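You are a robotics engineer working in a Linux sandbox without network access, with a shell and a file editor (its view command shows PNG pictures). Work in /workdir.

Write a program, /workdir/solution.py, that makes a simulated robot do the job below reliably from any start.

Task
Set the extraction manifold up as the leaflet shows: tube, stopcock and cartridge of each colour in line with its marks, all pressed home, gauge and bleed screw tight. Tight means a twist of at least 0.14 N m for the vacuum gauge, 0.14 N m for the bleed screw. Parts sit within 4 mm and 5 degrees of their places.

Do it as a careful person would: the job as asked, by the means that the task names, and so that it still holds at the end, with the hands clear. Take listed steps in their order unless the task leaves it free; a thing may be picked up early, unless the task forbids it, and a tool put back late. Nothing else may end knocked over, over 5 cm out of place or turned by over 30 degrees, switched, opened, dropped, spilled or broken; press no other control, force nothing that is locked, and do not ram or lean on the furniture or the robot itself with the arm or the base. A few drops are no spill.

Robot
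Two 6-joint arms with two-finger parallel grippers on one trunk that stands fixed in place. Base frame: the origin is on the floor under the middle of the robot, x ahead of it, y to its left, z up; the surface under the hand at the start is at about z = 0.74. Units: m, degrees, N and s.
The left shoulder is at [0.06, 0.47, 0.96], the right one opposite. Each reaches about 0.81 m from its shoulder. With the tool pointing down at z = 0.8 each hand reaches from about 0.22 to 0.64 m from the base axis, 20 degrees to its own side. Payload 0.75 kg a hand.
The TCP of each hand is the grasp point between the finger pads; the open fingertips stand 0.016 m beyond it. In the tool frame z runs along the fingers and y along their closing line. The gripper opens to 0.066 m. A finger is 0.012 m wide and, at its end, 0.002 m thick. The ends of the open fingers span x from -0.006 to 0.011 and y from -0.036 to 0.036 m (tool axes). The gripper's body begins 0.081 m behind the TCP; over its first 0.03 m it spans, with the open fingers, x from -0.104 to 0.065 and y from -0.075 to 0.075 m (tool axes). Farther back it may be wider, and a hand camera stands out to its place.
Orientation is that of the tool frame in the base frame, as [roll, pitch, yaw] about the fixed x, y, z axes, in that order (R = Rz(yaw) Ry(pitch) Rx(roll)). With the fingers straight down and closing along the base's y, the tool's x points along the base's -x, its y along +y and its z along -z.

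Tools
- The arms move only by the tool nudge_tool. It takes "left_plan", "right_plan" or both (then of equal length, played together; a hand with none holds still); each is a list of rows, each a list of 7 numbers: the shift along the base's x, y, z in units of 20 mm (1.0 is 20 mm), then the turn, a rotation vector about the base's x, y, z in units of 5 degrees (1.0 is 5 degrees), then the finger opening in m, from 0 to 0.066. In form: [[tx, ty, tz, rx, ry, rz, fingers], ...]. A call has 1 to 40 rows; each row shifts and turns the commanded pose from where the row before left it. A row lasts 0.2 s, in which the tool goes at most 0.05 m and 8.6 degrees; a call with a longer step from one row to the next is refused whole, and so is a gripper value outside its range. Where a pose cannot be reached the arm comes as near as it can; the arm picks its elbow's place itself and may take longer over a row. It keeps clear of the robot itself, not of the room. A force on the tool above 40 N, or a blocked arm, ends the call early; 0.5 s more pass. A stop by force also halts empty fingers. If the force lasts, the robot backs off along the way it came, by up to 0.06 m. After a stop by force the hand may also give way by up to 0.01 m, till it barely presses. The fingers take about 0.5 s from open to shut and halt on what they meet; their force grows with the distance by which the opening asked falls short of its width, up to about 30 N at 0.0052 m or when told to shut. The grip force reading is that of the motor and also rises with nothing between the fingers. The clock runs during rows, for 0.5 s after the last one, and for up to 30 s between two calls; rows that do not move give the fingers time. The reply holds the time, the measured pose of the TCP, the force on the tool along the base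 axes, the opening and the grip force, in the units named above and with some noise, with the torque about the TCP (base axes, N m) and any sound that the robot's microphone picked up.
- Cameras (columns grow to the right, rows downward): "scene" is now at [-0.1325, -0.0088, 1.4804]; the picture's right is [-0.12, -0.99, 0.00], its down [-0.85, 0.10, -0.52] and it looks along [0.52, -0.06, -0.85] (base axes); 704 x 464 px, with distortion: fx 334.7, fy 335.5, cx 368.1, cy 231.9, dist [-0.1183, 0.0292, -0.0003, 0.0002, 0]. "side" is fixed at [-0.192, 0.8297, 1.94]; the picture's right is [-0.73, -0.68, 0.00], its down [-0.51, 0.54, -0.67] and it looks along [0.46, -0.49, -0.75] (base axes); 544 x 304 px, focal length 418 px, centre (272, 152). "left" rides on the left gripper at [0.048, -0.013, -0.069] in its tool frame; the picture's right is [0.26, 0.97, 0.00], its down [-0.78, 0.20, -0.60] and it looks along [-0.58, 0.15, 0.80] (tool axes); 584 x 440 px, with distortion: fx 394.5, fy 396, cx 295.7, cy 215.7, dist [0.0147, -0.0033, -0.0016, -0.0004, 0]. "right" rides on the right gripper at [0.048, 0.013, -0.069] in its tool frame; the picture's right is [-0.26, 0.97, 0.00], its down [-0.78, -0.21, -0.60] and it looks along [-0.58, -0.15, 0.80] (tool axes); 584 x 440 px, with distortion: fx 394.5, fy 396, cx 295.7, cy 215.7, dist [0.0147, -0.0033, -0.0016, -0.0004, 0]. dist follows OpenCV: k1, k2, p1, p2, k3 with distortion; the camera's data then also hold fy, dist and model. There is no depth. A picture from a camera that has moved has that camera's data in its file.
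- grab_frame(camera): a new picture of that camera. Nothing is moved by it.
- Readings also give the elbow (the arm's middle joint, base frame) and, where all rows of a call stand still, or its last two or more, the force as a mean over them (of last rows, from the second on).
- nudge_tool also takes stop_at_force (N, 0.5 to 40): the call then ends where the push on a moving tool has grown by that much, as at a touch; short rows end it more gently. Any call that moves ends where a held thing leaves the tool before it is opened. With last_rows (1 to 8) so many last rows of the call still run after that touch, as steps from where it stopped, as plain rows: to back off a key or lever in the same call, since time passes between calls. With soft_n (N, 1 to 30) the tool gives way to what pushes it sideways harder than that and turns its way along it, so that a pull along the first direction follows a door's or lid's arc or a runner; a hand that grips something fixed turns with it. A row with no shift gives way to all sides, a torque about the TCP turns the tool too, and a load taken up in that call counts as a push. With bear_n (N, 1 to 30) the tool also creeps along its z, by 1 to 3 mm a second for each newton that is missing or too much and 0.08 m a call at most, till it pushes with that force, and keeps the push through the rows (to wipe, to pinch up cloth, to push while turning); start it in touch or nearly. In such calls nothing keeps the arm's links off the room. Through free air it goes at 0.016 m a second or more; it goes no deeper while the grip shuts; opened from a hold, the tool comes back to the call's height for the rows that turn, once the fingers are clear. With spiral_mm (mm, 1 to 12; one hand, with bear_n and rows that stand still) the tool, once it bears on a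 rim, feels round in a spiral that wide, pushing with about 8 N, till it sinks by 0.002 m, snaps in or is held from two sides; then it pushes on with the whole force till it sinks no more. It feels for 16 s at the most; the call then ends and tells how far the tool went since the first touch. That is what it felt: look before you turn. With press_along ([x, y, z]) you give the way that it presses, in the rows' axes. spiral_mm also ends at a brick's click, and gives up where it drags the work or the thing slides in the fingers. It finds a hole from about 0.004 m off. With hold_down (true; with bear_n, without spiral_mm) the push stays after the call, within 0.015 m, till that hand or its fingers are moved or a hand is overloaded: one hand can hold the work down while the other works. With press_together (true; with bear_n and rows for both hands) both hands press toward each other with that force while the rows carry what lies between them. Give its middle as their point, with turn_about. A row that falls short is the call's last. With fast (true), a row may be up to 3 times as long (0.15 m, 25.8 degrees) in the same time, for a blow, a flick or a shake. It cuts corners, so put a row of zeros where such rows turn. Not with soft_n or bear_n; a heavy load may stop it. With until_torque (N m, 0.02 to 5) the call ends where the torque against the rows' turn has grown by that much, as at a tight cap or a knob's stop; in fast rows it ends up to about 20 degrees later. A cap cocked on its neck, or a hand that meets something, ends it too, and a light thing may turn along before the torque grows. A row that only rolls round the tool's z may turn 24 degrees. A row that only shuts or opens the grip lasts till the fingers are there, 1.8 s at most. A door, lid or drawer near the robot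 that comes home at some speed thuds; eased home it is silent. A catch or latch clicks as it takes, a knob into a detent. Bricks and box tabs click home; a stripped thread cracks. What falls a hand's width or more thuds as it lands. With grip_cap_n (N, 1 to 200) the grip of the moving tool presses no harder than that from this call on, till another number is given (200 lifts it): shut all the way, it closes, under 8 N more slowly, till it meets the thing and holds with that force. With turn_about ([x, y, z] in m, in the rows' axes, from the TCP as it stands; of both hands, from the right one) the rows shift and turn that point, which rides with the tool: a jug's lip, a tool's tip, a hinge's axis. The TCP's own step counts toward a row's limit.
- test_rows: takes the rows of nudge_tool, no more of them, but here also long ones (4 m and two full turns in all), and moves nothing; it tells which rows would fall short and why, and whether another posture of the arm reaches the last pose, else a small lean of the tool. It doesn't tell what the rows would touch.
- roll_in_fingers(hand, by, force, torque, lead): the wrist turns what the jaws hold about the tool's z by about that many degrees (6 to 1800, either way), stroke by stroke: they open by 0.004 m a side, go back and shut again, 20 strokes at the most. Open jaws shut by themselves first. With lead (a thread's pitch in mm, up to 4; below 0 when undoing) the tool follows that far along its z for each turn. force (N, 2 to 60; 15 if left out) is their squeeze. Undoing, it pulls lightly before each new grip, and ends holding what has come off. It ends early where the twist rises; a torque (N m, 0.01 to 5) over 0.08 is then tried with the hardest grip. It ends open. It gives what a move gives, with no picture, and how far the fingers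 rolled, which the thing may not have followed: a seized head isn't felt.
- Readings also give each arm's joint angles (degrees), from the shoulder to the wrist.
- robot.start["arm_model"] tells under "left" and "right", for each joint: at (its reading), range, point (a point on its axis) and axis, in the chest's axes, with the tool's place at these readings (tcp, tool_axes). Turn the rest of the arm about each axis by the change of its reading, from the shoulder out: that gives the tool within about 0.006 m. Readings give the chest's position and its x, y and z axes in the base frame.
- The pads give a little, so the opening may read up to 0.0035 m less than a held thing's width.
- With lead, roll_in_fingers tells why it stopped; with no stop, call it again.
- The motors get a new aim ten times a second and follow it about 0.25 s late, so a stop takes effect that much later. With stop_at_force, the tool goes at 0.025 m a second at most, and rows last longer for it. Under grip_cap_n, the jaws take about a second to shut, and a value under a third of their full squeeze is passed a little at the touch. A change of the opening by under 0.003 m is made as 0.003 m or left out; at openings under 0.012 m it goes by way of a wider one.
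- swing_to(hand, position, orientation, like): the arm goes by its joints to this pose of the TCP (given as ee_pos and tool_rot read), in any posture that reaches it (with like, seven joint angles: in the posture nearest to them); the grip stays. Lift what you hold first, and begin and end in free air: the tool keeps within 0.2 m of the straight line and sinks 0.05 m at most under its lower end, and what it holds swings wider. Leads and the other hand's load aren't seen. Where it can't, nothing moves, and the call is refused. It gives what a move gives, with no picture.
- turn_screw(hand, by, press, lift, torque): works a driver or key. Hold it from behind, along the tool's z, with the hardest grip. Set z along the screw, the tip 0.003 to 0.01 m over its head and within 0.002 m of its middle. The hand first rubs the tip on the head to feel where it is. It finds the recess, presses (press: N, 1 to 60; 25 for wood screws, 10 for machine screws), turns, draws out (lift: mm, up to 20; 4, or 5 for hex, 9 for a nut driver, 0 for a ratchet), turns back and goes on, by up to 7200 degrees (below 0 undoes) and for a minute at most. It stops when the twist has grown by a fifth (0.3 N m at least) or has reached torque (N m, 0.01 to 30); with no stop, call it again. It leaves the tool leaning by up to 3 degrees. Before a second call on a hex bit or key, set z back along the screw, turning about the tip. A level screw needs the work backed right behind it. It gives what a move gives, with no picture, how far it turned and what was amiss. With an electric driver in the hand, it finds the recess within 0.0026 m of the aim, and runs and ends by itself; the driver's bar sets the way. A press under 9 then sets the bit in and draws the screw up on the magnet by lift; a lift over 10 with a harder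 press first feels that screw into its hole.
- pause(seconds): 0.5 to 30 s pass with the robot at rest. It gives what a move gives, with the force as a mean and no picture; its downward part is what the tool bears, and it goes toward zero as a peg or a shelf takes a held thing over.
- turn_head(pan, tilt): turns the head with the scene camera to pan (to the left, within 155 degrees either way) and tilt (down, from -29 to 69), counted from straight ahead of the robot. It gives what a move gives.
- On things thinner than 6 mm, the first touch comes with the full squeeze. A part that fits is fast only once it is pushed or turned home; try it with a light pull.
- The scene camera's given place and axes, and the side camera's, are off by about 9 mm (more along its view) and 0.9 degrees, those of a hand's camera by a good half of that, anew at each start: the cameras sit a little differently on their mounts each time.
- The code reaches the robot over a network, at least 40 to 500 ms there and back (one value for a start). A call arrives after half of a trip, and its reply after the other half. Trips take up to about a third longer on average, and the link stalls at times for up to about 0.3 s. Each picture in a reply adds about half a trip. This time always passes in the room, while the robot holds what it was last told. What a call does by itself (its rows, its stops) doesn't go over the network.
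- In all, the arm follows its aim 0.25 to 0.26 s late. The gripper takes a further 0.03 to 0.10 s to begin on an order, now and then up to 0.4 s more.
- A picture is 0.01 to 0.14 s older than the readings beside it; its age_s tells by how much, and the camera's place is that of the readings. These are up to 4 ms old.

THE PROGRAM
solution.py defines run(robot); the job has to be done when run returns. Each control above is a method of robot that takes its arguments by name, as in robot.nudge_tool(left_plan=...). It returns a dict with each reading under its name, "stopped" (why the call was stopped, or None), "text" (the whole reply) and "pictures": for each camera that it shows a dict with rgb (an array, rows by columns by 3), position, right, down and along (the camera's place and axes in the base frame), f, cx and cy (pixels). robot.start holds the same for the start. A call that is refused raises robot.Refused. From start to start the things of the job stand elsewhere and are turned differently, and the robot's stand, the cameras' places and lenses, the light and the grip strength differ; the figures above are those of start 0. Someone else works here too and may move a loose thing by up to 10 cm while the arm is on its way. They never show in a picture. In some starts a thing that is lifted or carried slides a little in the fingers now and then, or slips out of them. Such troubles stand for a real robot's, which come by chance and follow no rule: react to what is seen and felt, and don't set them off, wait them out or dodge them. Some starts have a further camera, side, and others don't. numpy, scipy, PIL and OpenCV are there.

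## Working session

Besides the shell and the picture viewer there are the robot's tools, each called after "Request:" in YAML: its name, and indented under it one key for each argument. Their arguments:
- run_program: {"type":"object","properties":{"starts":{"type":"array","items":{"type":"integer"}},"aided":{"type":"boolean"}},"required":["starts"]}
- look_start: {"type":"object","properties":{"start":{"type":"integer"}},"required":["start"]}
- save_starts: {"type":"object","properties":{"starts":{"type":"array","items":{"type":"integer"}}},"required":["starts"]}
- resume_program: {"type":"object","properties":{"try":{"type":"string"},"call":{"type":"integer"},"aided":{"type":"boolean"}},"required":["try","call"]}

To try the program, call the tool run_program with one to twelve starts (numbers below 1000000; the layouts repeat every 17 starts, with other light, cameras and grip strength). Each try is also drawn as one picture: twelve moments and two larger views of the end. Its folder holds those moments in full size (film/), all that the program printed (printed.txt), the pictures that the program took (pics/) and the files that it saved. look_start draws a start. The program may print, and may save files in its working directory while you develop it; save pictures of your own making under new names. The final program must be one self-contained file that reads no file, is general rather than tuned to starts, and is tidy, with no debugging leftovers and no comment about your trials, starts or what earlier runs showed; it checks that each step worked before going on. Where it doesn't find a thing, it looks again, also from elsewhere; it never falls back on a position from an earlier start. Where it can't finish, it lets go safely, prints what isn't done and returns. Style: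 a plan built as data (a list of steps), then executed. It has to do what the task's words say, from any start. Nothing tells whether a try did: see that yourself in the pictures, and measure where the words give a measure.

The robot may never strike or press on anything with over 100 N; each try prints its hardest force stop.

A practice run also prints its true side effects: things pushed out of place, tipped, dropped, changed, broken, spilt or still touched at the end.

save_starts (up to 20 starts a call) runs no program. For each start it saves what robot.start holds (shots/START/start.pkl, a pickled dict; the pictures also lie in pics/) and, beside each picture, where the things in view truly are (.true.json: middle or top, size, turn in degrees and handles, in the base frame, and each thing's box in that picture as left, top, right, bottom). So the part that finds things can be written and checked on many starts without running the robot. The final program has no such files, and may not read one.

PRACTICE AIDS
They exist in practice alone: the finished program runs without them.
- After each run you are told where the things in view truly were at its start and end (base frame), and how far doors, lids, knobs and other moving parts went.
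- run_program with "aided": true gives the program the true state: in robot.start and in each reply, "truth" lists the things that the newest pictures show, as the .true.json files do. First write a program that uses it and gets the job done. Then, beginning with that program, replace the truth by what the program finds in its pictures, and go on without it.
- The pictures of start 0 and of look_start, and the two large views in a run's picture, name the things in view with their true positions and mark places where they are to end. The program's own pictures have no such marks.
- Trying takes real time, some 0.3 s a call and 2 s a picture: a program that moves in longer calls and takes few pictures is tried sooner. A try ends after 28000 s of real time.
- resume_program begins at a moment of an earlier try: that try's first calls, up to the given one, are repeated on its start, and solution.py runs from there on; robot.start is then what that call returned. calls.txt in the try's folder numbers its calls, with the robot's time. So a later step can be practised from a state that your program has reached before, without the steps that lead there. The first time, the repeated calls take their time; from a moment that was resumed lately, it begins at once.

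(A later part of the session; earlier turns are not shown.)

```bash
cd /workdir/dev; cat p10_fitter.py
```

```text
# ----------------------------------------------------------------------------------------------
# Fetching and fitting
# ----------------------------------------------------------------------------------------------

# One way to do an errand: the thing's pose in its source's and its target's axes, and the tool's in its own.
Choice = namedtuple("Choice", "cost hand errand start seat grip")
# The stages of a push fit: how deep it must be by then and how far it must have sunk since the first touch
# (mm), and the force (N) that is tried next. After these, the fingertips press on its top.
STAGES, TOP_PRESSES = ((0.7, -9, 10), (0.7, -9, 16), (2.5, 0.6, 21), (3, 1, 26), (3, 1.5, 0)), (22, 27, 32)
# Where a part is set down in search of its hole, one try after the other (mm ahead and to the left).
PECKS = ((0, 0), (-1.2, 0), (0, 1.2), (0, -1.2), (1.2, 0), (-1.8, 1.8), (-1.8, -1.8), (-2.8, 0))
# The twist (N m, beyond the wrist's friction) that ends a stroke, that is aimed at, and that will do.
SNUG, TIGHT, TIGHT_ENOUGH = 0.15, 0.24, 0.17
# The camera looks forward past the fingertips, so it sees more of what is below from a little way back.
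STEP_BACK = pose((20 * MM, 0, -5 * MM))
# A load may hide what it is brought to; then the hand steps back and aside for a look (ahead, left, up).
SIDESTEPS = np.array([(0, 0, 0), (-40, 25, 10), (-40, -25, 10)]) * MM
# A load is put back and taken anew once it has swung by so many degrees in the fingers, or after so many attempts
# to fit it; a part that will not go back into its rack either is laid on the bench.
SWUNG, FITTING_ATTEMPTS, STOWING_ATTEMPTS = 15, 3, 2


class Fitter(Hand):
    """A hand that takes things from their places and fits them."""

    choice, tried, attempts, load_seen = None, (), 0, True

    def send(self, aims, **options):
        stopped = super().send(aims, **options)
        if self.load and not self.opening and self.leeway(HANDLING[self.choice.errand.kind].width) < -3:
            errand, self.load, self.choice = self.choice.errand, None, None
            log('AT', fmt(self.tool)); truth(errand.name)  #D
            self.bench.lose(errand.source, errand.part, self.tool[:3, 3])
            raise Trouble(f"the {errand.name} has slipped out of the fingers")
        return stopped

    def regard_load(self, picture):
        self.load_seen, errand = super().regard_load(picture), self.choice.errand
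        if errand.target and lean_of(self.choice.grip @ self.load.grip) > SWUNG:
            self.choice = self.choice._replace(grip=inverse(self.load.grip))
            if not errand.target.is_rack:
                self.attempts = FITTING_ATTEMPTS
            raise Trouble(f"the {errand.name} has swung in the fingers")

    def cost_at(self, tool, opening, rise=0.04, least=-np.inf):
        """What it costs to come down to a pose with the fingers open; infinite if the arm cannot, or if
        the hand has less room than the least."""
        cost = max(self.strain(tool), self.strain(lift(rise) @ tool))
        for height in (0, 0.012, 0.025, 0.04):
            if np.isfinite(cost):
                gap = self.clearance([lift(height) @ tool], hand_points(opening))
                cost += 0.5 * ramp(gap, 6 * MM, -2 * MM) ** 2 if gap > least else np.inf
        return cost

    def best_turn(self, errand, thing, place, grip, rise):
        """What it costs to hold the errand's thing at a place on another, and that place turned as is best."""
        if not errand.part and thing is errand.target:
            return max(self.strain(lift(height) @ thing.frame @ place @ grip) for height in (0, rise)), place
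        directed, stowed = bool(HANDLING[errand.kind].headings), thing is errand.target and thing.is_rack
        options = []
        for angle in range(-180, 180, 15) if stowed or not directed else (0,):
            turned = place @ planar(0, 0, angle)
            cost = self.cost_at(thing.frame @ turned @ grip, opening_for(errand.kind), rise, -MM if stowed else -np.inf)
            options.append((cost + directed * stowed * abs(angle) / 400, turned))
        return min(options, key=lambda option: option[0])

    def best_seat(self, errand, grip):
        return self.best_turn(errand, errand.target, errand.seat, grip, errand.entry + HOVER / 2)

    def choose(self, errand):
        """The best way for this hand to do an errand."""
        choices, start = [], errand.start
        with errand.source.lacking(errand.part):
            for grip, awkward in grips_for(errand.kind):
                awkward += 0.08 * sum(np.allclose(grip, c.grip) for c in self.tried if c.errand.name == errand.name)
                fetch, turned = self.best_turn(errand, errand.source, start, grip, 0.04)
                fit, seat = self.best_seat(errand, grip)
                choices.append(Choice(awkward + fetch + fit, self, errand, turned, seat, grip))
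        return min(choices, key=lambda choice: choice.cost)

    def sight(self, thing, hover, focus):
        """Goes to where a thing shows well near a pose, and looks at it; returns the picture."""
        place = apply(thing.frame, focus)
        views = [self.vantage(pose(step) @ hover, place + step)[0]
                 for step in apply(planar(0, 0, heading_of(hover)), SIDESTEPS[:3 if self.load else 1])]
        for view in views:
            self.travel(view)
            with suppress(Lost):
                picture = self.look(thing, focus, first=True)
                if view is not views[0]:
                    self.travel(views[0])
                return picture
        raise Lost(thing)

    def descend(self, thing, goal, focus, heights, point, within=1.3 * MM):
        """Comes down toward the pose goal() by three heights over it, with a look at the thing from the last two."""
        over = self.vantage(lift(heights[0]) @ goal(), apply(thing.frame, focus))[1]
        level = lift(max((over - self.tool)[2, 3], 0)) @ self.tool
        self.line_up(thing, lambda: lift(heights[1]) @ goal(), focus, point, 4 * MM, (level, over))
        self.line_up(thing, lambda: lift(heights[2]) @ goal(), focus, point, within)

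    def line_up(self, thing, goal, focus, point, within, way=()):
        """Moves and looks by turns until a point of the tool is where the pose goal() puts it."""
        for attempt in range(5):
            self.go(*(() if attempt else way), goal(), within=within, step=10 * MM, point=point)
            self.look(thing, focus)
            if self.miss(goal(), point) < within * (1 + 0.3 * attempt):
                return
            if self.resting and attempt:
                break
        raise Trouble(f"the {self.side} hand does not get into line with the {thing.name}")

    def leeway(self, width):
        """By how many mm the fingers stand wider than they should round a thing of some width."""
        return self.width / MM + 1.5 - width

    def close_on(self, name, width, leeway=3):
        opening = self.opening
        self.grip(0)
        if not -3 < self.leeway(width) < leeway:
            self.grip(opening)
            raise Trouble(f"the {name} is not between the fingers")

    def rise(self, height=0.05):
        self.go(self.within_reach(lift(height) @ self.tool), step=10 * MM, within=12 * MM)

    def lower(self, target):
        """Goes gently down to a pose that something may keep it from."""
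        self.glide(target, step=5 * MM, free=False)

    def let_go(self, opening, height=0.05, back=0.0):
        self.grip(opening)
        self.load = self.choice = None
        if back:
            self.lower(self.within_reach(self.tool @ lift(-back)))
        self.rise(height)

    def fetch(self, choice):
        errand, source, start = choice.errand, choice.errand.source, choice.start
        focus, astray = apply(start @ choice.grip, PAD), source is self.bench.stray
        if not np.isfinite(choice.cost):
            raise Trouble(f"no hand reaches both the {errand.name} and its seat")

        def goal():
            return source.frame @ start @ choice.grip

        self.opening, self.tried = opening_for(errand.kind, start), (*self.tried, choice)
        picture = self.sight(source, lift(0.065) @ goal(), focus)
        if source.is_rack:
            start = self.askew(picture, source, errand.part) @ start
        self.descend(source, goal, focus, (0.065, 0.035, 0), PAD, (2 if astray else 1.3) * MM)
        grip = inverse(self.tool) @ source.frame @ start
        try:
            self.close_on(errand.name, HANDLING[errand.kind].width, 6.5 if astray else 3)
        except Trouble:
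            self.bench.lose(source, errand.part, self.tool[:3, 3])
            raise
        if errand.part:
            model = Model(part_solids(errand.part))
            del source.holds[errand.part]
        else:
            model, source.frame = source.model, None
        self.load, self.choice, self.attempts = Load(model, grip, grip, SPINS.get(errand.kind, ())), choice, 0
        self.rise()
        self.regard_load(self.picture())
        if astray and not self.load_seen:
            self.set_down(source.frame if errand.part else errand.seat)
            raise Trouble(f"the {errand.name} does not sit well in the fingers")

    def askew(self, picture, rack, part):
        """The change, in its rack's axes, by which a part leans or is turned there, if that is to be seen."""
        seat, off = rack.seat(part), self.stance(picture, rack, part, (1, 1, 2, 4, 4, 8))
        if off is None:
            return np.eye(4)
        if abs(yaw_of(off)) > 10:
            rack.holds[part] = seat_of(part, seat @ planar(0, 0, yaw_of(off)))
            raise Moved(f"the {part.colour} {part.kind} has turned")
        leans = np.linalg.norm(apply(off, UP * HANDLING[part.kind].height * MM)[:2]) > 1.5 * MM
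        return seat @ off @ inverse(seat) if leans or abs(yaw_of(off)) > 4 else np.eye(4)

    def set_down(self, frame):
        """Sets the load down anyhow and draws the fingers back; it is a stray until it has been looked at."""
        errand = self.choice.errand
        log('SPOT', fmt(frame))  #D
        self.travel(lift(0.025) @ frame @ inverse(self.load.grip))
        self.regard_load(self.picture())
        self.lower(lift(-2 * MM) @ frame @ inverse(self.load.grip))
        self.ease()
        self.bench.lose(errand.source, errand.part, frame[:3, 3])
        self.let_go(opening_for(errand.kind), back=0.045)

    def lay_down(self):
        """Sets the load down where it was meant to lie, or else on a free part of the bench."""
        errand, grip = self.choice.errand, inverse(self.load.grip)
        if not errand.target:
            return self.set_down(errand.seat)
        spots = lying_spots(self.bench, self, errand.kind) if errand.part else free_spots(self.bench, self, grip)
        if not spots:
            raise Trouble("there is no free place on the bench")
        self.set_down(spots[0][1])

    def put_back(self):
        """Gets rid of the load: a part goes back into its rack if it can, and anything else onto the bench."""
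        errand, grip = self.choice.errand, inverse(self.load.grip)
        if errand.source.is_rack and self.load_seen:
            self.attempts = self.attempts + 1 if errand.target.is_rack else 1
            returns = [errand._replace(target=rack, seat=slot) for rack, slot in self.bench.slots(errand.part)]
            cost, seat, errand = min(((*self.best_seat(back, grip), back) for back in returns), key=lambda way: way[0])
            self.choice = self.choice._replace(errand=errand, grip=grip)
            if np.isfinite(cost) and self.attempts <= STOWING_ATTEMPTS:
                return self.insert(errand.target, seat)
        self.lay_down()

    def load_over(self, frame):
        """How high the load is seen to be over the given pose."""
        self.regard_load(self.picture())
        log('load', fmt(inverse(frame) @ self.tool @ self.load.grip), 'slid', fmt(self.choice.grip @ self.load.grip))  #D
        return (self.tool @ self.load.grip - frame)[2, 3] if self.load_seen else np.inf

    def insert(self, target, seat):
        """Lowers the part in the hand into its hole, makes it fast there as its kind needs, and leaves it."""
        errand, shift = self.choice.errand, PECKS[0]
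        enter = self.snap_in if errand.kind in BANDS else self.thread_in
        if errand.kind == "tube" or target.is_rack:
            enter = self.slide_in
        mouth, heights = seat[:3, 3] + UP * errand.entry, errand.entry + np.array([HOVER, 15 * MM, 4 * MM])

        def goal():
            tool = target.frame @ seat @ inverse(self.load.grip)
            return pose(apply(planar(0, 0, heading_of(tool)), np.r_[shift, 0] * MM)) @ tool

        self.sight(target, lift(heights[0]) @ goal(), mouth)
        self.descend(target, goal, mouth, heights, self.load.grip[:3, 3])
        self.snapped = False
        for shift in PECKS:
            if shift != PECKS[0]:
                self.line_up(target, lambda: lift(heights[2]) @ goal(), mouth, self.load.grip[:3, 3], 1.3 * MM)
            if not self.load_seen:
                self.attempts = FITTING_ATTEMPTS
                raise Trouble(f"the {errand.name} cannot be made out in the fingers")
            log('over', shift, fmt(inverse(target.frame @ seat) @ self.tool @ self.load.grip)); rel(target.name, errand.name)  #D
            if enter(errand, seat, goal()):
                break
        else:
            raise Trouble(f"the {errand.name} does not go into its hole")
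        rel(target.name, errand.name)  #D
        target.holds[errand.part] = seat_of(errand.part, seat)
        self.let_go(opening_for(errand.kind), 0.025)
        if self.check_part(target, errand.part) is None:
            self.travel(self.vantage(self.tool, apply(target.frame, mouth))[0])
            if self.check_part(target, errand.part) is None:
                self.bench.lose(target, errand.part, apply(target.frame, mouth))
                raise Trouble(f"the {errand.name} has not stayed in its place")
        rel(target.name, errand.name)  #D
        if enter == self.snap_in and not self.snapped:
            self.press_top(target, errand.part)
        self.rise(0.025)

    def slide_in(self, errand, seat, goal):
        """Lowers a loose fit through its mouth and down to its seat; tells whether it got there."""
        for height, allowed in ((max(errand.entry - 12 * MM, 0), errand.entry - 4 * MM), (-1.5 * MM, 4.5 * MM)):
            self.lower(lift(height) @ goal)
            if self.load_over(errand.target.frame @ seat) > allowed:
                self.lower(lift(errand.entry + 5 * MM) @ goal)
                return False
        self.ease()
        return True

    def snap_in(self, errand, seat, goal):
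        """Sets a push fit on its hole; if it enters, presses it upright, harder and harder until it snaps home.
        Tells whether it has entered."""
        target, depths = errand.target, []
        self.push(lift(errand.entry - 2 * MM) @ goal, 5)
        for deep, sunk, force in STAGES:
            if self.snapped:
                break
            self.glance(target, seat[:3, 3] + UP * errand.entry)
            height = (self.tool @ self.load.grip - target.frame @ seat)[2, 3]
            log('load', fmt(inverse(target.frame @ seat) @ self.tool @ self.load.grip), 'slid', fmt(self.choice.grip @ self.load.grip)); rel(target.name, errand.name)  #D
            depths.append((errand.entry - height) / MM)
            entered = depths[-1] > min(4.5, max(deep, depths[0] + sunk))
            if not entered and not self.tug(target, seat):
                return False
            if force:
                self.push(lift(height) @ target.frame @ seat @ inverse(self.load.grip), force)
                log('PUSH', force, self.snapped)  #D
        self.ease()
        return True

    def thread_in(self, errand, seat, goal):
        """Sets a screw on its hole and gives it a short turn; tells whether the thread has caught."""
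        self.lower(lift(-3 * MM) @ goal)
        self.load_over(errand.target.frame @ seat)  #D
        axis = pose((errand.target.frame @ seat)[:3, 3])
        self.lower(axis @ planar(0, 0, -25) @ inverse(axis) @ lift(-3 * MM) @ goal)
        caught = self.tug(errand.target, seat)
        if caught:
            self.ease()
        return caught

    def tug(self, target, seat):
        """Pulls the part up out of its hole. If its target is seen to come along instead, it sets both down
        again and returns True."""
        before, stood = self.tool, self.tool @ self.load.grip
        for height in (10 * MM, 15 * MM, 20 * MM):
            self.lower(lift(height) @ before)
            picture, risen = self.picture(), (self.tool - before)[2, 3]
            self.regard_load(picture)
            fit = Fit(picture, target.model, self.scene(target.model), lift(risen / 2) @ target.frame,
                      (1, 1, 5, 1.3, 1.3, 0.5), seat[:3, 3], (24, 8, 4))
            log('TUG', 'risen %.1f lid %.1f' % (risen * 1e3, risen * 500 + fit.change[2] * 1e3), fmt(inverse(fit.frame @ seat) @ self.tool @ self.load.grip))  #D
            if fit.support > 0.4 and risen / 2 + fit.change[2] > max(2 * MM, risen / 3):
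                break
            above = (self.tool @ self.load.grip - fit.frame @ seat)[2, 3]
            if fit.support <= 0.4 or above > self.choice.errand.entry + 2 * MM:
                return False
        self.push(stood @ inverse(self.load.grip), 5)
        return True

    def press_top(self, lid, part):
        """Presses a push fit that stands in its hole home with the tips of the shut fingers."""
        top = apply(lid.seat(part), UP * Model(part_solids(part)).corners[:, 2].max())
        tilt = 180 - lean_of(self.tool)
        tips = np.array([3.5 + min(tilt, 5), 0, 16]) * MM
        rotation = self.tool[:3, :3]

        def goal():
            return pose(apply(lid.frame, top), rotation) @ pose(-tips)

        self.go(lift(0.015) @ goal(), step=10 * MM, within=4 * MM)
        self.grip(0)
        for force in TOP_PRESSES:
            self.line_up(lid, lambda: lift(5 * MM) @ goal(), top, tips, 1.3 * MM)
            stopped = self.push(goal(), force)
            log('TOP', force, self.snapped, (self.tool - goal())[:3, 3].round(4) * 1e3)  #D
            if self.snapped or stopped:
                break
        self.rise(0.015)
        self.grip(opening_for(part.kind))
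        if not self.snapped:
            off = self.check_part(lid, part)
            if off is None or off[2, 3] > 2.5 * MM:
                self.bench.lose(lid, part, apply(lid.frame, top))
                raise Trouble(f"the {part.colour} {part.kind} does not go home")

    def check_part(self, thing, part):
        """How a part that has been left stands to its seat; None if it is not seen there."""
        place = thing.seat(part)[:3, 3]
        with thing.lacking(part):
            picture = self.glance(thing, place).matches.picture
        return self.stance(picture, thing, part, (1, 1, 4, 2, 2, 8))

    def tighten(self, lid, part):
        """Turns a screw that stands in its thread, stroke by stroke, until it is tight."""
        handling, x = HANDLING[part.kind], lid.holds[part][0]
        heading = self.bearing(apply(lid.frame, (x * MM, 0, 0))) + 80 - yaw_of(lid.frame)
        grip, focus = tool_pose(UP * (handling.height + 5) * MM, heading), apply(lid.seat(part), UP * 0.03)

        def goal():
            return lid.frame @ lid.seat(part) @ grip

        self.opening, frictions, nips = handling.opening * MM, [], 0
        self.sight(lid, lift(0.06) @ goal(), focus)
        self.descend(lid, goal, focus, (0.06, 0.03, 0), PAD)
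        for _ in range(24):
            self.close_on(part.kind, handling.width)
            stopped, twist = self.roll(range(4, 161, 4), force=2, until_torque=SNUG)
            friction = np.median(frictions or [0.06])
            log('STROKE %.2f' % twist, 'z%.1f' % lid.holds[part][1], bool(stopped))  #D
            if stopped or twist > friction + SNUG:
                tight = self.nip(friction) > TIGHT_ENOUGH
            else:
                tight, frictions = False, frictions + [twist]
            self.grip(handling.opening * MM)
            self.go(goal(), within=2.5 * MM)
            off = self.check_part(lid, part)
            if off is not None:
                lid.holds[part] = (x, lid.holds[part][1] + 0.7 * off[2, 3] / MM)
            if tight and lid.holds[part][1] < THREAD_END + 2.5:
                lid.holds[part] = (x, THREAD_END)
                return self.rise()
            nips += tight
            if nips > 2:
                break
            if self.miss(goal()) > 1.7 * MM:
                self.go(goal(), within=1.7 * MM)
        raise Trouble(f"the {part.kind} does not come tight in its seat")

    def nip(self, friction):
        """Turns on in small steps; returns the twist that the screw has taken."""
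        twists = [self.roll([3] * 3)[1] - friction]
        while len(twists) < 9 and np.mean(twists[-2:]) < TIGHT or len(twists) < 2:
            twists.append(self.roll([3] * 3)[1] - friction)
        log('NIP', np.round(twists, 2), 'friction %.2f' % friction)  #D
        return np.mean(twists[-2:])

    def limb(self, tool):
        """Points along the gripper and the forearm."""
        body, wrist = apply(tool, [-UP * 0.09, -UP * self.linkage.hand])
        return np.vstack([np.linspace(body, wrist, 4), np.linspace(wrist, self.linkage.shoulder + UP * 0.25, 8)])

    def viewpoints(self, thing, height, distances, shunned=None):
        """Poses from which all of a thing shows, the best first; they keep away from the shunned points."""
        place, rated = thing.frame[:3, 3] + UP * height, []
        for swing, tilt, distance in product(range(-80, 81, 20), (30, 20, 10), distances):
            heading = self.bearing(place) + swing
            end_on = np.cos(np.radians(heading - yaw_of(thing.frame))) ** 2
            view = self.view(place - apply(planar(0, 0, heading), (0.05 * end_on, 0, 0)), heading, tilt, distance)
            cost = self.strain(view) + abs(swing) / 250 - tilt / 100 + distance + 0.4 * end_on
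            if shunned is not None and cdist(self.limb(view), shunned).min() < 0.25:
                continue
            if np.isfinite(cost):
                rated.append((cost, heading, view))
        while rated:
            _, heading, view = min(rated, key=lambda rating: rating[0])
            rated = [rating for rating in rated if abs(rating[1] - heading) > 1]
            yield view

    def seek(self, thing, manner=FIRST_LOOK):
        """Where a thing is, from a view of all of it."""
        if not self.load:
            self.opening = WIDEST
        for view in islice(self.viewpoints(thing, 0.04, (0.3, 0.34)), 3):
            self.travel(view, within=10 * MM)
            fit = self.find(self.picture(), thing, manner=manner)
            if fit:
                return fit.frame
        raise Lost(thing)

    def inspect(self, thing):
        self.settle(thing, self.seek(thing))

    def overlooks(self, place, distance, swings):
        """Poses from which a place shows from one side after the other."""
        for swing in swings:
            rated = []
            for tilt in (-15, 0, 15, 30):
                view = self.view(place, self.bearing(place) + swing, tilt, distance)
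                for _ in range(15):
                    if self.clearance([view], hand_points(WIDEST)) < 0.04:
                        view = lift(0.01) @ view
                rated.append((self.strain(view) + abs(tilt - 15) / 100, view))
            cost, view = min(rated, key=lambda rating: rating[0])
            if np.isfinite(cost):
                yield view

    def surplus(self, place):
        """What shows from here beyond the map, which is first brought up to date round a place."""
        picture = self.picture()
        for thing in self.bench.things:
            near = np.linalg.norm(thing.frame[:3, 3] - place) < 0.2
            if near and thing is thing.stack[-1] and thing is not self.bench.leaflet:
                fit = Fit(picture, thing.model, self.scene(thing.model), thing.frame, **FIRST_LOOK)
                if sound(fit):
                    thing.move_to(fit.frame)
        return Surplus(picture, self.scene(None), self.bench)

    def watch(self, holder, tank, earlier):
        """From where it is, sees how the other hand's load stands to the tank, or else to the carrier in that,
        and places the tank on the map accordingly. Returns where it sees the tank, which it may have seen from
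        here before, or None."""
        picture, (model, grip, *_) = self.picture(), holder.load
        grasp = fingers(holder.width)
        load = Fit(picture, model, self.scene(None) + [(grasp, holder.tool)], holder.tool @ grip,
                   (5, 5, 5, 1.5, 1.5, 2), inverse(grip)[:3, 3], (20, 8, 4))
        others = [(model, load.frame), (grasp, load.frame @ inverse(grip))]
        for thing in tank.stack if sound(load) else ():
            over = lift(STACKING[thing.name])
            rim = UP * TANK_RIM * MM - over[:3, 3]
            fit = earlier is not None and Fit(picture, thing.model, self.scene(thing.model) + others, earlier @ over,
                                              pivot=rim, **NEXT_LOOK)
            if not (fit and sound(fit)):
                fit = self.find(picture, thing, rim, FIRST_LOOK, others)
            if fit:
                log('link', thing.name, (load.change[:3] * 1e3).round(1), 'rel', fmt(over @ inverse(fit.frame) @ load.frame)); rel('tank', holder.choice.errand.kind)  #D
                if holder.settle(thing, holder.tool @ grip @ inverse(load.frame) @ fit.frame, rim) > MOVED:
                    raise Moved("the tank has moved")
                return fit.frame @ inverse(over)
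        return None

    def shift_tank(self, tank, wall, frames):
        """Takes the open tank by a wall and carries it, just off the bench, through the frames."""
        frames = [tank.frame] + frames[1:]
        grips = [held_at((wall.x, wall.y, WALL_HEIGHT), wall.heading, tilt) for tilt in np.linspace(0, wall.tilt, 5)]
        grip = min(grips, key=lambda grip: 0.1 * (1 + grip[2, 2]) / 0.25 + max(
            stretch_cost(self.stretch(lift(0.02) @ frame @ grip)) for frame in frames))
        self.opening = 26 * MM
        self.travel(self.within_reach(lift(0.06) @ tank.frame @ grip @ STEP_BACK))
        marker = tank.stack[-1]
        fit = Fit(self.picture(), marker.model, self.scene(marker.model), marker.frame, **FIRST_LOOK)
        if fit.support < 0.5 or self.settle(marker, fit.frame) > MOVED:
            raise Lost(marker)
        self.go(lift(0.025) @ tank.frame @ grip, step=10 * MM, within=3 * MM)
        self.go(tank.frame @ grip, step=10 * MM)
        self.close_on("tank's wall", 6.5)
        if self.glide(*[lift(0.02) @ frame @ grip for frame in frames], step=10 * MM, free=False):
            reached = self.tool @ inverse(grip)
            frames.append(planar(*reached[:2, 3], yaw_of(reached), BENCH))
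        self.lower(frames[-1] @ grip)
        self.ease()
        tank.move_to(self.tool @ inverse(grip))
        self.let_go(22 * MM)
        self.inspect(tank.stack[-1])
        log('goal', fmt(frames[-1]), 'tank', fmt(tank.frame)); truth('tank')  #D
```

```bash
cd /workdir/dev; cat p7_hand.py; sed -n 1,44p p9_plan.py
```

```text
# ----------------------------------------------------------------------------------------------
# The hands: arms that see
# ----------------------------------------------------------------------------------------------

STRETCH, MOVED = 0.975, 15 * MM
# What the robot keeps its hands out of: its base, and a radius round each arm's pedestal.
BASE_FRONT, BASE_TOP, PEDESTAL = 0.168, 0.835, 0.12
PAD = np.array([2, 0, 6]) * MM
# Slack of a fit (mm, degrees) and its searches (pixels): before the arm's errors are known, at the first
# look after a long way, and at a look soon after another.
ROUGH_LOOK = {"slack": (12, 12, 6, 2, 2, 4), "searches": (48, 16, 6, 4)}
FIRST_LOOK = {"slack": (8, 8, 2, 0.5, 0.5, 3), "searches": (32, 10, 6, 4)}
NEXT_LOOK = {"slack": (1.5, 1.5, 1.2, 0.3, 0.3, 0.5), "searches": (14, 6, 4)}
# The same for a load that has kept its place in the fingers, and for one that has slid.
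HELD = {"slack": (2, 1.2, 2, 1.2, 3, 6), "searches": (16, 6, 4)}
SLID = {"slack": (5, 1.2, 8, 1.2, 10, 10), "searches": (56, 16, 6, 4)}
# The angles by which a kind of part may have spun round its own axis unnoticed, and any load between the pads.
SPINS, SWINGS = {"stopcock": (-22, 22, -45, 45, -68, 68)}, (-20, 20, -40, 40, -60, 60)
# A thing in the hand: its pose in the tool's axes, as last seen and as it was taken.
Load = namedtuple("Load", "model grip taken spins", defaults=[()])


@lru_cache
def hand_points(opening):
    """Points all over the fingers and the front of the gripper, in the tool's axes."""
    points = []
    for z in np.arange(16, -61, -5.0):
        half, thick = min(5 + 0.28 * (16 - z), 17.6) + 10 * (z < -32), min(1.7 + 0.436 * (16 - z), 26)
        middle = max(3.5 - 0.078 * (16 - z), 0)
        points += [(middle + x, side * (opening / MM / 2 + y), z)
                   for side in (1, -1) for x in (-half, 0, half) for y in (0.1 * (16 - z), thick)]
    rail = [(x, z) for x in (-22, 0, 22) for z in (-75, -100)]
    camera = (35, -78), (48, -70), (61, -71), (68, -87)
    housing = (-40, -87), (-60, -92), (-80, -95), (-105, -97), (-120, -120)
    for profile, half in ((rail, 77), (camera, 32), (housing, 28), (((-42, -145), (42, -145)), 42)):
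        points += [(x, y, z) for x, z in profile for y in np.linspace(-half, half, half // 6)]
    return np.array(points) * MM


def stretch_cost(stretch):
    return sum(weight * np.maximum(excess, 0) ** 2
               for weight, excess in ((30, stretch - 0.9), (300, stretch - 0.945), (10, 0.42 - stretch)))


def sound(fit):
    """Whether a fit is borne out all round, or else mostly, with the thing just where it was expected."""
    if fit.support > 0.6 and np.linalg.norm(fit.change[:3]) < (6 if fit.support > 0.75 else 2) * MM:
        return fit.weakest > 0.1 and fit.doubt < 3 * MM
    return fit.support > 0.45 and fit.weakest > 0.25 and fit.doubt < 2.5 * MM


def likeliest(fits):
    """The first of the fits, unless another is clearly better."""
    return max(fits, key=lambda fit: fit.support + 0.1 * (fit is fits[0]))


class Hand(Arm):
    """An arm with a camera, which keeps the map up to date."""

    def __init__(self, robot, side, bench):
        super().__init__(robot, side)
        self.bench = bench
        self.load = None
        self.mount, self.bench_colour, self.mount_support = None, None, 0.0
        self.calibrate(robot.start["pictures"][side])

    def calibrate(self, data):
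        """Learns from a picture of the open fingers how the camera really sits on the hand."""
        picture = Picture(data)
        picture.frame = inverse(self.tool) @ picture.frame
        fit = Fit(picture, fingers(WIDEST), [], np.eye(4), (8, 8, 8, 0.7, 0.7, 0.7), searches=(64, 24, 8, 4))
        if fit.support >= self.mount_support:
            self.mount, self.bench_colour = inverse(fit.frame) @ picture.frame, picture.bench
            self.mount_support = fit.support

    def stretch(self, targets):
        return self.linkage.stretch(np.asarray(targets))

    def distance(self, frame):
        return np.linalg.norm(frame[:3, 3] - self.linkage.shoulder)

    def bearing(self, place):
        """The heading from the shoulder to a place."""
        x, y = place[:2] - self.linkage.shoulder[:2]
        return np.degrees(np.arctan2(y, x))

    # Seeing

    def grab(self):
        reply = self.robot.grab_frame(camera=self.side)
        self.listen(reply)
        return reply["pictures"][self.side]

    def picture(self):
        return Picture(self.grab(), self.tool @ self.mount, self.bench_colour)

    def scene(self, without):
        """What the camera may see besides one model."""
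        scene = [(fingers(self.width), self.tool)]
        scene += [(t.model, t.frame) for t in self.bench.things if np.linalg.norm((t.frame - self.tool)[:3, 3]) < 0.55]
        if self.load:
            scene.append((self.load.model, self.tool @ self.load.grip))
        return [(model, frame) for model, frame in scene if model is not without]

    def find(self, picture, thing, focus=(0, 0, 0), manner=FIRST_LOOK, others=()):
        """The fit of a thing at its place on the map or else some way from it, if there is a sound one. The
        edges of a row of marks or parts also fit one step along the row, but their colours don't."""
        others = self.scene(thing.model) + list(others)

        def true(fit):
            return sound(fit) and (fit.support > 0.85 or not miscoloured(picture, thing.model, fit.frame, others))

        fits = [Fit(picture, thing.model, others, thing.frame, pivot=focus, **manner)]
        if thing is self.bench.stray:
            return fits[0] if sound(fits[0]) or fits[0].weakest > 0.55 else None
        if fits[0].support < 0.8 or not true(fits[0]):
            guesses = search_bench(picture, kinds_in(picture), thing.probes, thing.frame[:2, 3], (0.12, 0.12),
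                                   yaw_of(thing.frame) + np.arange(-30, 31, 3), 3 * MM, base=thing.frame[2, 3])
            manner = dict(manner, searches=FIRST_LOOK["searches"])
            fits += [Fit(picture, thing.model, others, guess, pivot=focus, **manner) for _, guess in guesses]
        fits = [fit for fit in fits if true(fit)]
        return likeliest(fits) if fits else None

    def settle(self, thing, seen, focus=(0, 0, 0)):
        """Moves a thing on the map to where it is seen, and tells how far that is. Its height is known,
        and corrects the hand's."""
        was, now, swing = apply(thing.frame, focus), apply(seen, focus), yaw_of(seen @ inverse(thing.frame))
        self.correct(self.offsets, self.shift + UP * (was - now)[2])
        thing.move_to(planar(*now[:2], swing, was[2]) @ pose(-was) @ thing.frame)
        return np.linalg.norm((now - was)[:2]) + 0.1 * abs(np.radians(swing))

    def glance(self, thing, focus):
        """Follows the load in the hand, and a thing if it shows well where the map has it. Returns the fit."""
        picture = self.picture()
        if self.load:
            self.regard_load(picture)
        fit = Fit(picture, thing.model, self.scene(thing.model), thing.frame, pivot=focus, **NEXT_LOOK)
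        if sound(fit):
            self.settle(thing, fit.frame, focus)
            picture.frame = self.tool @ self.mount
        return fit

    def look(self, thing, focus=(0, 0, 0), first=False):
        """Places the thing anew on the map, and the load in the hand, from one picture, which it returns."""
        if first:
            picture = self.picture()
            if self.load:
                self.regard_load(picture)
        else:
            fit = self.glance(thing, focus)
            picture = fit.matches.picture
            if sound(fit) or fit.matches.count < 100:
                return picture
        fit = self.find(picture, thing, focus)
        if not fit:
            raise Lost(thing)
        if self.settle(thing, fit.frame, focus) > MOVED:
            raise Moved(f"the {thing.name} has moved")
        picture.frame = self.tool @ self.mount
        return picture

    def regard_load(self, picture):
        """Sees how the load sits now; it can slide and turn in the plane of the pads, and roll between them.
        Tells whether it was made out."""
        model, grip, taken, spins = self.load

        def fit_at(guess, manner):
            return Fit(picture, model, self.scene(model), self.tool @ guess, pivot=apply(inverse(guess), PAD),
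                       axes=spin(2, np.radians(heading_of(inverse(guess)))), **manner)

        fits = [fit_at(taken, HELD)]
        if fits[0].weakest < 0.4:
            fits.append(fit_at(taken, SLID))
        if max(fit.weakest for fit in fits) < 0.22:
            fits += [fit_at(taken @ planar(0, 0, angle), HELD) for angle in spins]
        if max(fit.weakest for fit in fits) < 0.33:
            swung = [fit_at(pose(PAD, spin(1, np.radians(angle))) @ pose(-PAD) @ taken, SLID) for angle in SWINGS]
            fits += [fit for fit in swung if fit.weakest > 0.45]
        fit = likeliest(fits)
        if fit.support > 0.35:
            was, pads = grip, apply(inverse(taken), PAD)  #D
            grip = inverse(self.tool) @ fit.frame
            if np.linalg.norm((apply(grip, pads) - apply(was, pads))) > 2.5 * MM or np.linalg.norm(turn_vector((inverse(was) @ grip)[:3, :3])) > 0.07: log('SLIDE', _who(), fmt(inverse(was @ pose(pads)) @ grip @ pose(pads)), 's%.2f' % fit.support)  #D
            self.load = Load(model, grip, taken if fit is fits[0] else grip, spins)
        return fit.support > 0.35

    def stance(self, picture, thing, part, slack):
        """How a part stands to its seat on a thing; None if it is not seen there."""
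        seat = thing.frame @ thing.seat(part)
        with thing.lacking(part):
            fit = likeliest([Fit(picture, Model(part_solids(part)), self.scene(None), seat @ planar(0, 0, angle), slack,
                                 searches=(24, 10, 6, 4)) for angle in (0, *SPINS.get(part.kind, ()))])
        log('CHECK', thing.name, part.kind, fmt(inverse(seat) @ fit.frame), 's%.2f' % fit.support)  #D
        return inverse(seat) @ fit.frame if fit.support > (0.55 if part.kind == "tube" else 0.35) else None

    def view(self, place, heading, tilt, distance):
        """A pose from which the place shows just beyond the gap between the fingertips."""
        ray = unit(np.array([20, 0, 16]) * MM - self.mount[:3, 3])
        return self.within_reach(tool_pose(place, heading, tilt) @ pose(-self.mount[:3, 3] - distance * ray))

    # Moving

    def within_reach(self, target):
        """The target, drawn toward the shoulder, set more upright and rolled back as far as need be."""
        for _ in range(120):
            excess = self.linkage.excess(self.linkage.joints(target))
            if self.stretch(target) > STRETCH:
                target = pose(unit((self.linkage.shoulder - target[:3, 3]) * (1, 1, 0)) * 5 * MM) @ target
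            elif excess[3:].any():
                swing = np.cross(UP, target[:3, 2]) if excess[3:5].any() else UP * np.sign(excess[5])
                target = pose(target[:3, 3], turn(0.03 * unit(swing)) @ target[:3, :3])
            else:
                break
        return target

    def strain(self, target):
        """What it costs the arm to be at the target; infinite if it cannot, or if the hand would meet the robot."""
        joints, stretch = self.linkage.joints(target), self.stretch(target)
        if stretch > STRETCH + 0.01 or self.linkage.excess(joints).any():
            return np.inf
        if target[0, 3] < 0.4:
            points = apply(target, hand_points(0.03))
            on_base = (points[:, 0] < BASE_FRONT) & (points[:, 2] < BASE_TOP)
            if on_base.any() or np.linalg.norm(points[:, :2] - self.linkage.shoulder[:2], axis=1).min() < PEDESTAL:
                return np.inf
        return stretch_cost(stretch) + 0.03 * joints[5] ** 2 + 0.3 * ramp(np.degrees(joints[4]), 28, 10) ** 2

    def clearance(self, tools, points):
        """How near the points, given in the tool's axes, come to the bench or to a thing on it, up to 45 mm."""
        return self.bench.gaps(np.vstack([apply(tool, points) for tool in tools]), 45 * MM).min()

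    @property
    def points(self):
        """Points all over the hand and its load, which may hang a little lower than it should."""
        if not self.load:
            return hand_points(self.opening)
        carried = np.vstack([self.load.model.edges(UP)[0][::4], self.load.model.corners - UP * 4 * MM])
        return np.vstack([hand_points(self.opening), apply(self.load.grip, carried)])

    def vantage(self, hover, place):
        """The camera looks forward past the fingertips, so it sees a place below from some way back, and with
        the tool not too flat. Returns such a pose, and one over the hover pose that it can go straight on to."""
        points, backward = self.points, apply(planar(0, 0, heading_of(hover)), (-1, 0, 0))
        steeper = pose(rotation=spin(1, max(np.arcsin(-hover[:3, 2] @ backward) - np.radians(32), 0)))
        for height in np.arange(0, 0.09, 0.01):
            over = lift(height) @ hover
            for back in np.arange(0.01, 0.13, 0.01):
                view = pose(back * backward) @ over @ steeper
                x, _, z = apply(inverse(view), place) - self.mount[:3, 3]
                if -x > 0.42 * z:
                    break
            if self.clearance(self.linkage.between(over, view, 10 * MM), points) > 8 * MM:
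                break
        return self.within_reach(view), self.within_reach(over)

    def travel(self, target, within=4 * MM):
        """Goes to the target, rising as far as it takes to pass over everything on the way."""
        start, points = self.tool, self.points
        lowest = max(start[2, 3], target[2, 3])
        for height in np.arange(lowest, max(BENCH + 0.4, lowest + MM), 0.015):
            ends = [self.within_reach(lift(height - end[2, 3]) @ end) for end in (start, target)]
            route = [self.within_reach(tool) for tool in self.linkage.route(*ends)]
            if self.clearance(route, points) > 18 * MM:
                break
        self.go(*route, target, within=within, step=40 * MM)

    @property
    def parking(self):
        x, y, _ = self.linkage.shoulder
        return tool_pose((x + 0.24, y, BENCH + 0.29), 0)

    @property
    def parked(self):
        return self.miss(self.parking) < 30 * MM

    def park(self):
        if not self.parked:
            self.travel(self.parking, within=25 * MM)
# ----------------------------------------------------------------------------------------------
# Choosing grasps, and where the tank should stand
# ----------------------------------------------------------------------------------------------

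# How high a thing is taken, how wide it is there and how far the fingers open for it (mm); from which
# sides (None if it is round) and with what tilts; how high over its seat it meets the mouth (mm).
Handling = namedtuple("Handling", "height width opening headings tilts entry")
HANDLING = {
    "carrier": Handling(53, 38, 56, (0, 180), (0, 8, 16, 24, -8, -16, -24), 89),
    "carrier's edge": Handling(0, 5, 24, (0, 180), (0, 15, 30, -15), 0),
    "tube": Handling(67, 16, 25, None, (0, 8, 16, 24), 47),
    "lid": Handling(51, 26, 44, (0, 180), (0, 10, 20, 30, -10, -20, -30), 27),
    "gauge": Handling(30, 40, 54, None, (0, 10, 20, 30, 40, 48), 1.5),
    "bleed screw": Handling(26, 25.4, 40, None, (0, 10, 20, 30, 40, 48), 1.5),
    "stopcock": Handling(29, 12, 23, (90, 78, 102, 65, 115, -90, -65, -115), (0, 10, 20, 28, 35, 42), 8),
    "cartridge": Handling(58, 15.6, 26, None, (0, 10, 20, 28, 35, 42, 49, 56), 8),
}
HOVER = 30 * MM
# How much further than usual the pads go past a stopcock's axis, to keep off its handle.
OFF_HANDLE = 2.5 * MM
# Where the open tank may be taken by a wall: x, y, heading, the most tilt, and what a metre of way costs there.
Wall = namedtuple("Wall", "x y heading tilt price")
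LONG_WALLS = [Wall(x * way, y, 90 - 90 * way, 40 if x == -100 else 28, 1 + abs(x) / 25)
              for x in (-100, -55, 0, 55, 100) for y in (-36, 36) for way in (1, -1)]
END_WALLS = [Wall(x, 0, heading, 40, 7) for x in (-137, 137) for heading in (90, -90)]
# The tank as it is when each kind of part is fetched: boxes of some length, width and height (mm).
CLOSED_TANK = (300, 78, 112), (272, 36, 146)
TANK_BULK = {"tube": [(280, 78, TANK_RIM)], "gauge": CLOSED_TANK[:1], "bleed screw": CLOSED_TANK,
             "stopcock": CLOSED_TANK, "cartridge": (*CLOSED_TANK, (156, 20, 211))}
WALL_HEIGHT, REGRASP = 88, 0.3
# What a plan costs, whether it takes the tank the other way round, and its first move, if it has one.
Move = namedtuple("Move", "cost turned hand wall frames")


def held_at(point, heading, tilt):
    """The tool's pose when its pads hold the point (mm)."""
    return tool_pose(np.array(point) * MM, heading, tilt) @ pose(-PAD)


def opening_for(kind, start=np.eye(4)):
    """How far the fingers open for a thing; wider if they are to swivel it into a start pose as they shut."""
    return min(round(HANDLING[kind].opening + 0.011 * lean_of(start) ** 2) * MM, WIDEST)
```

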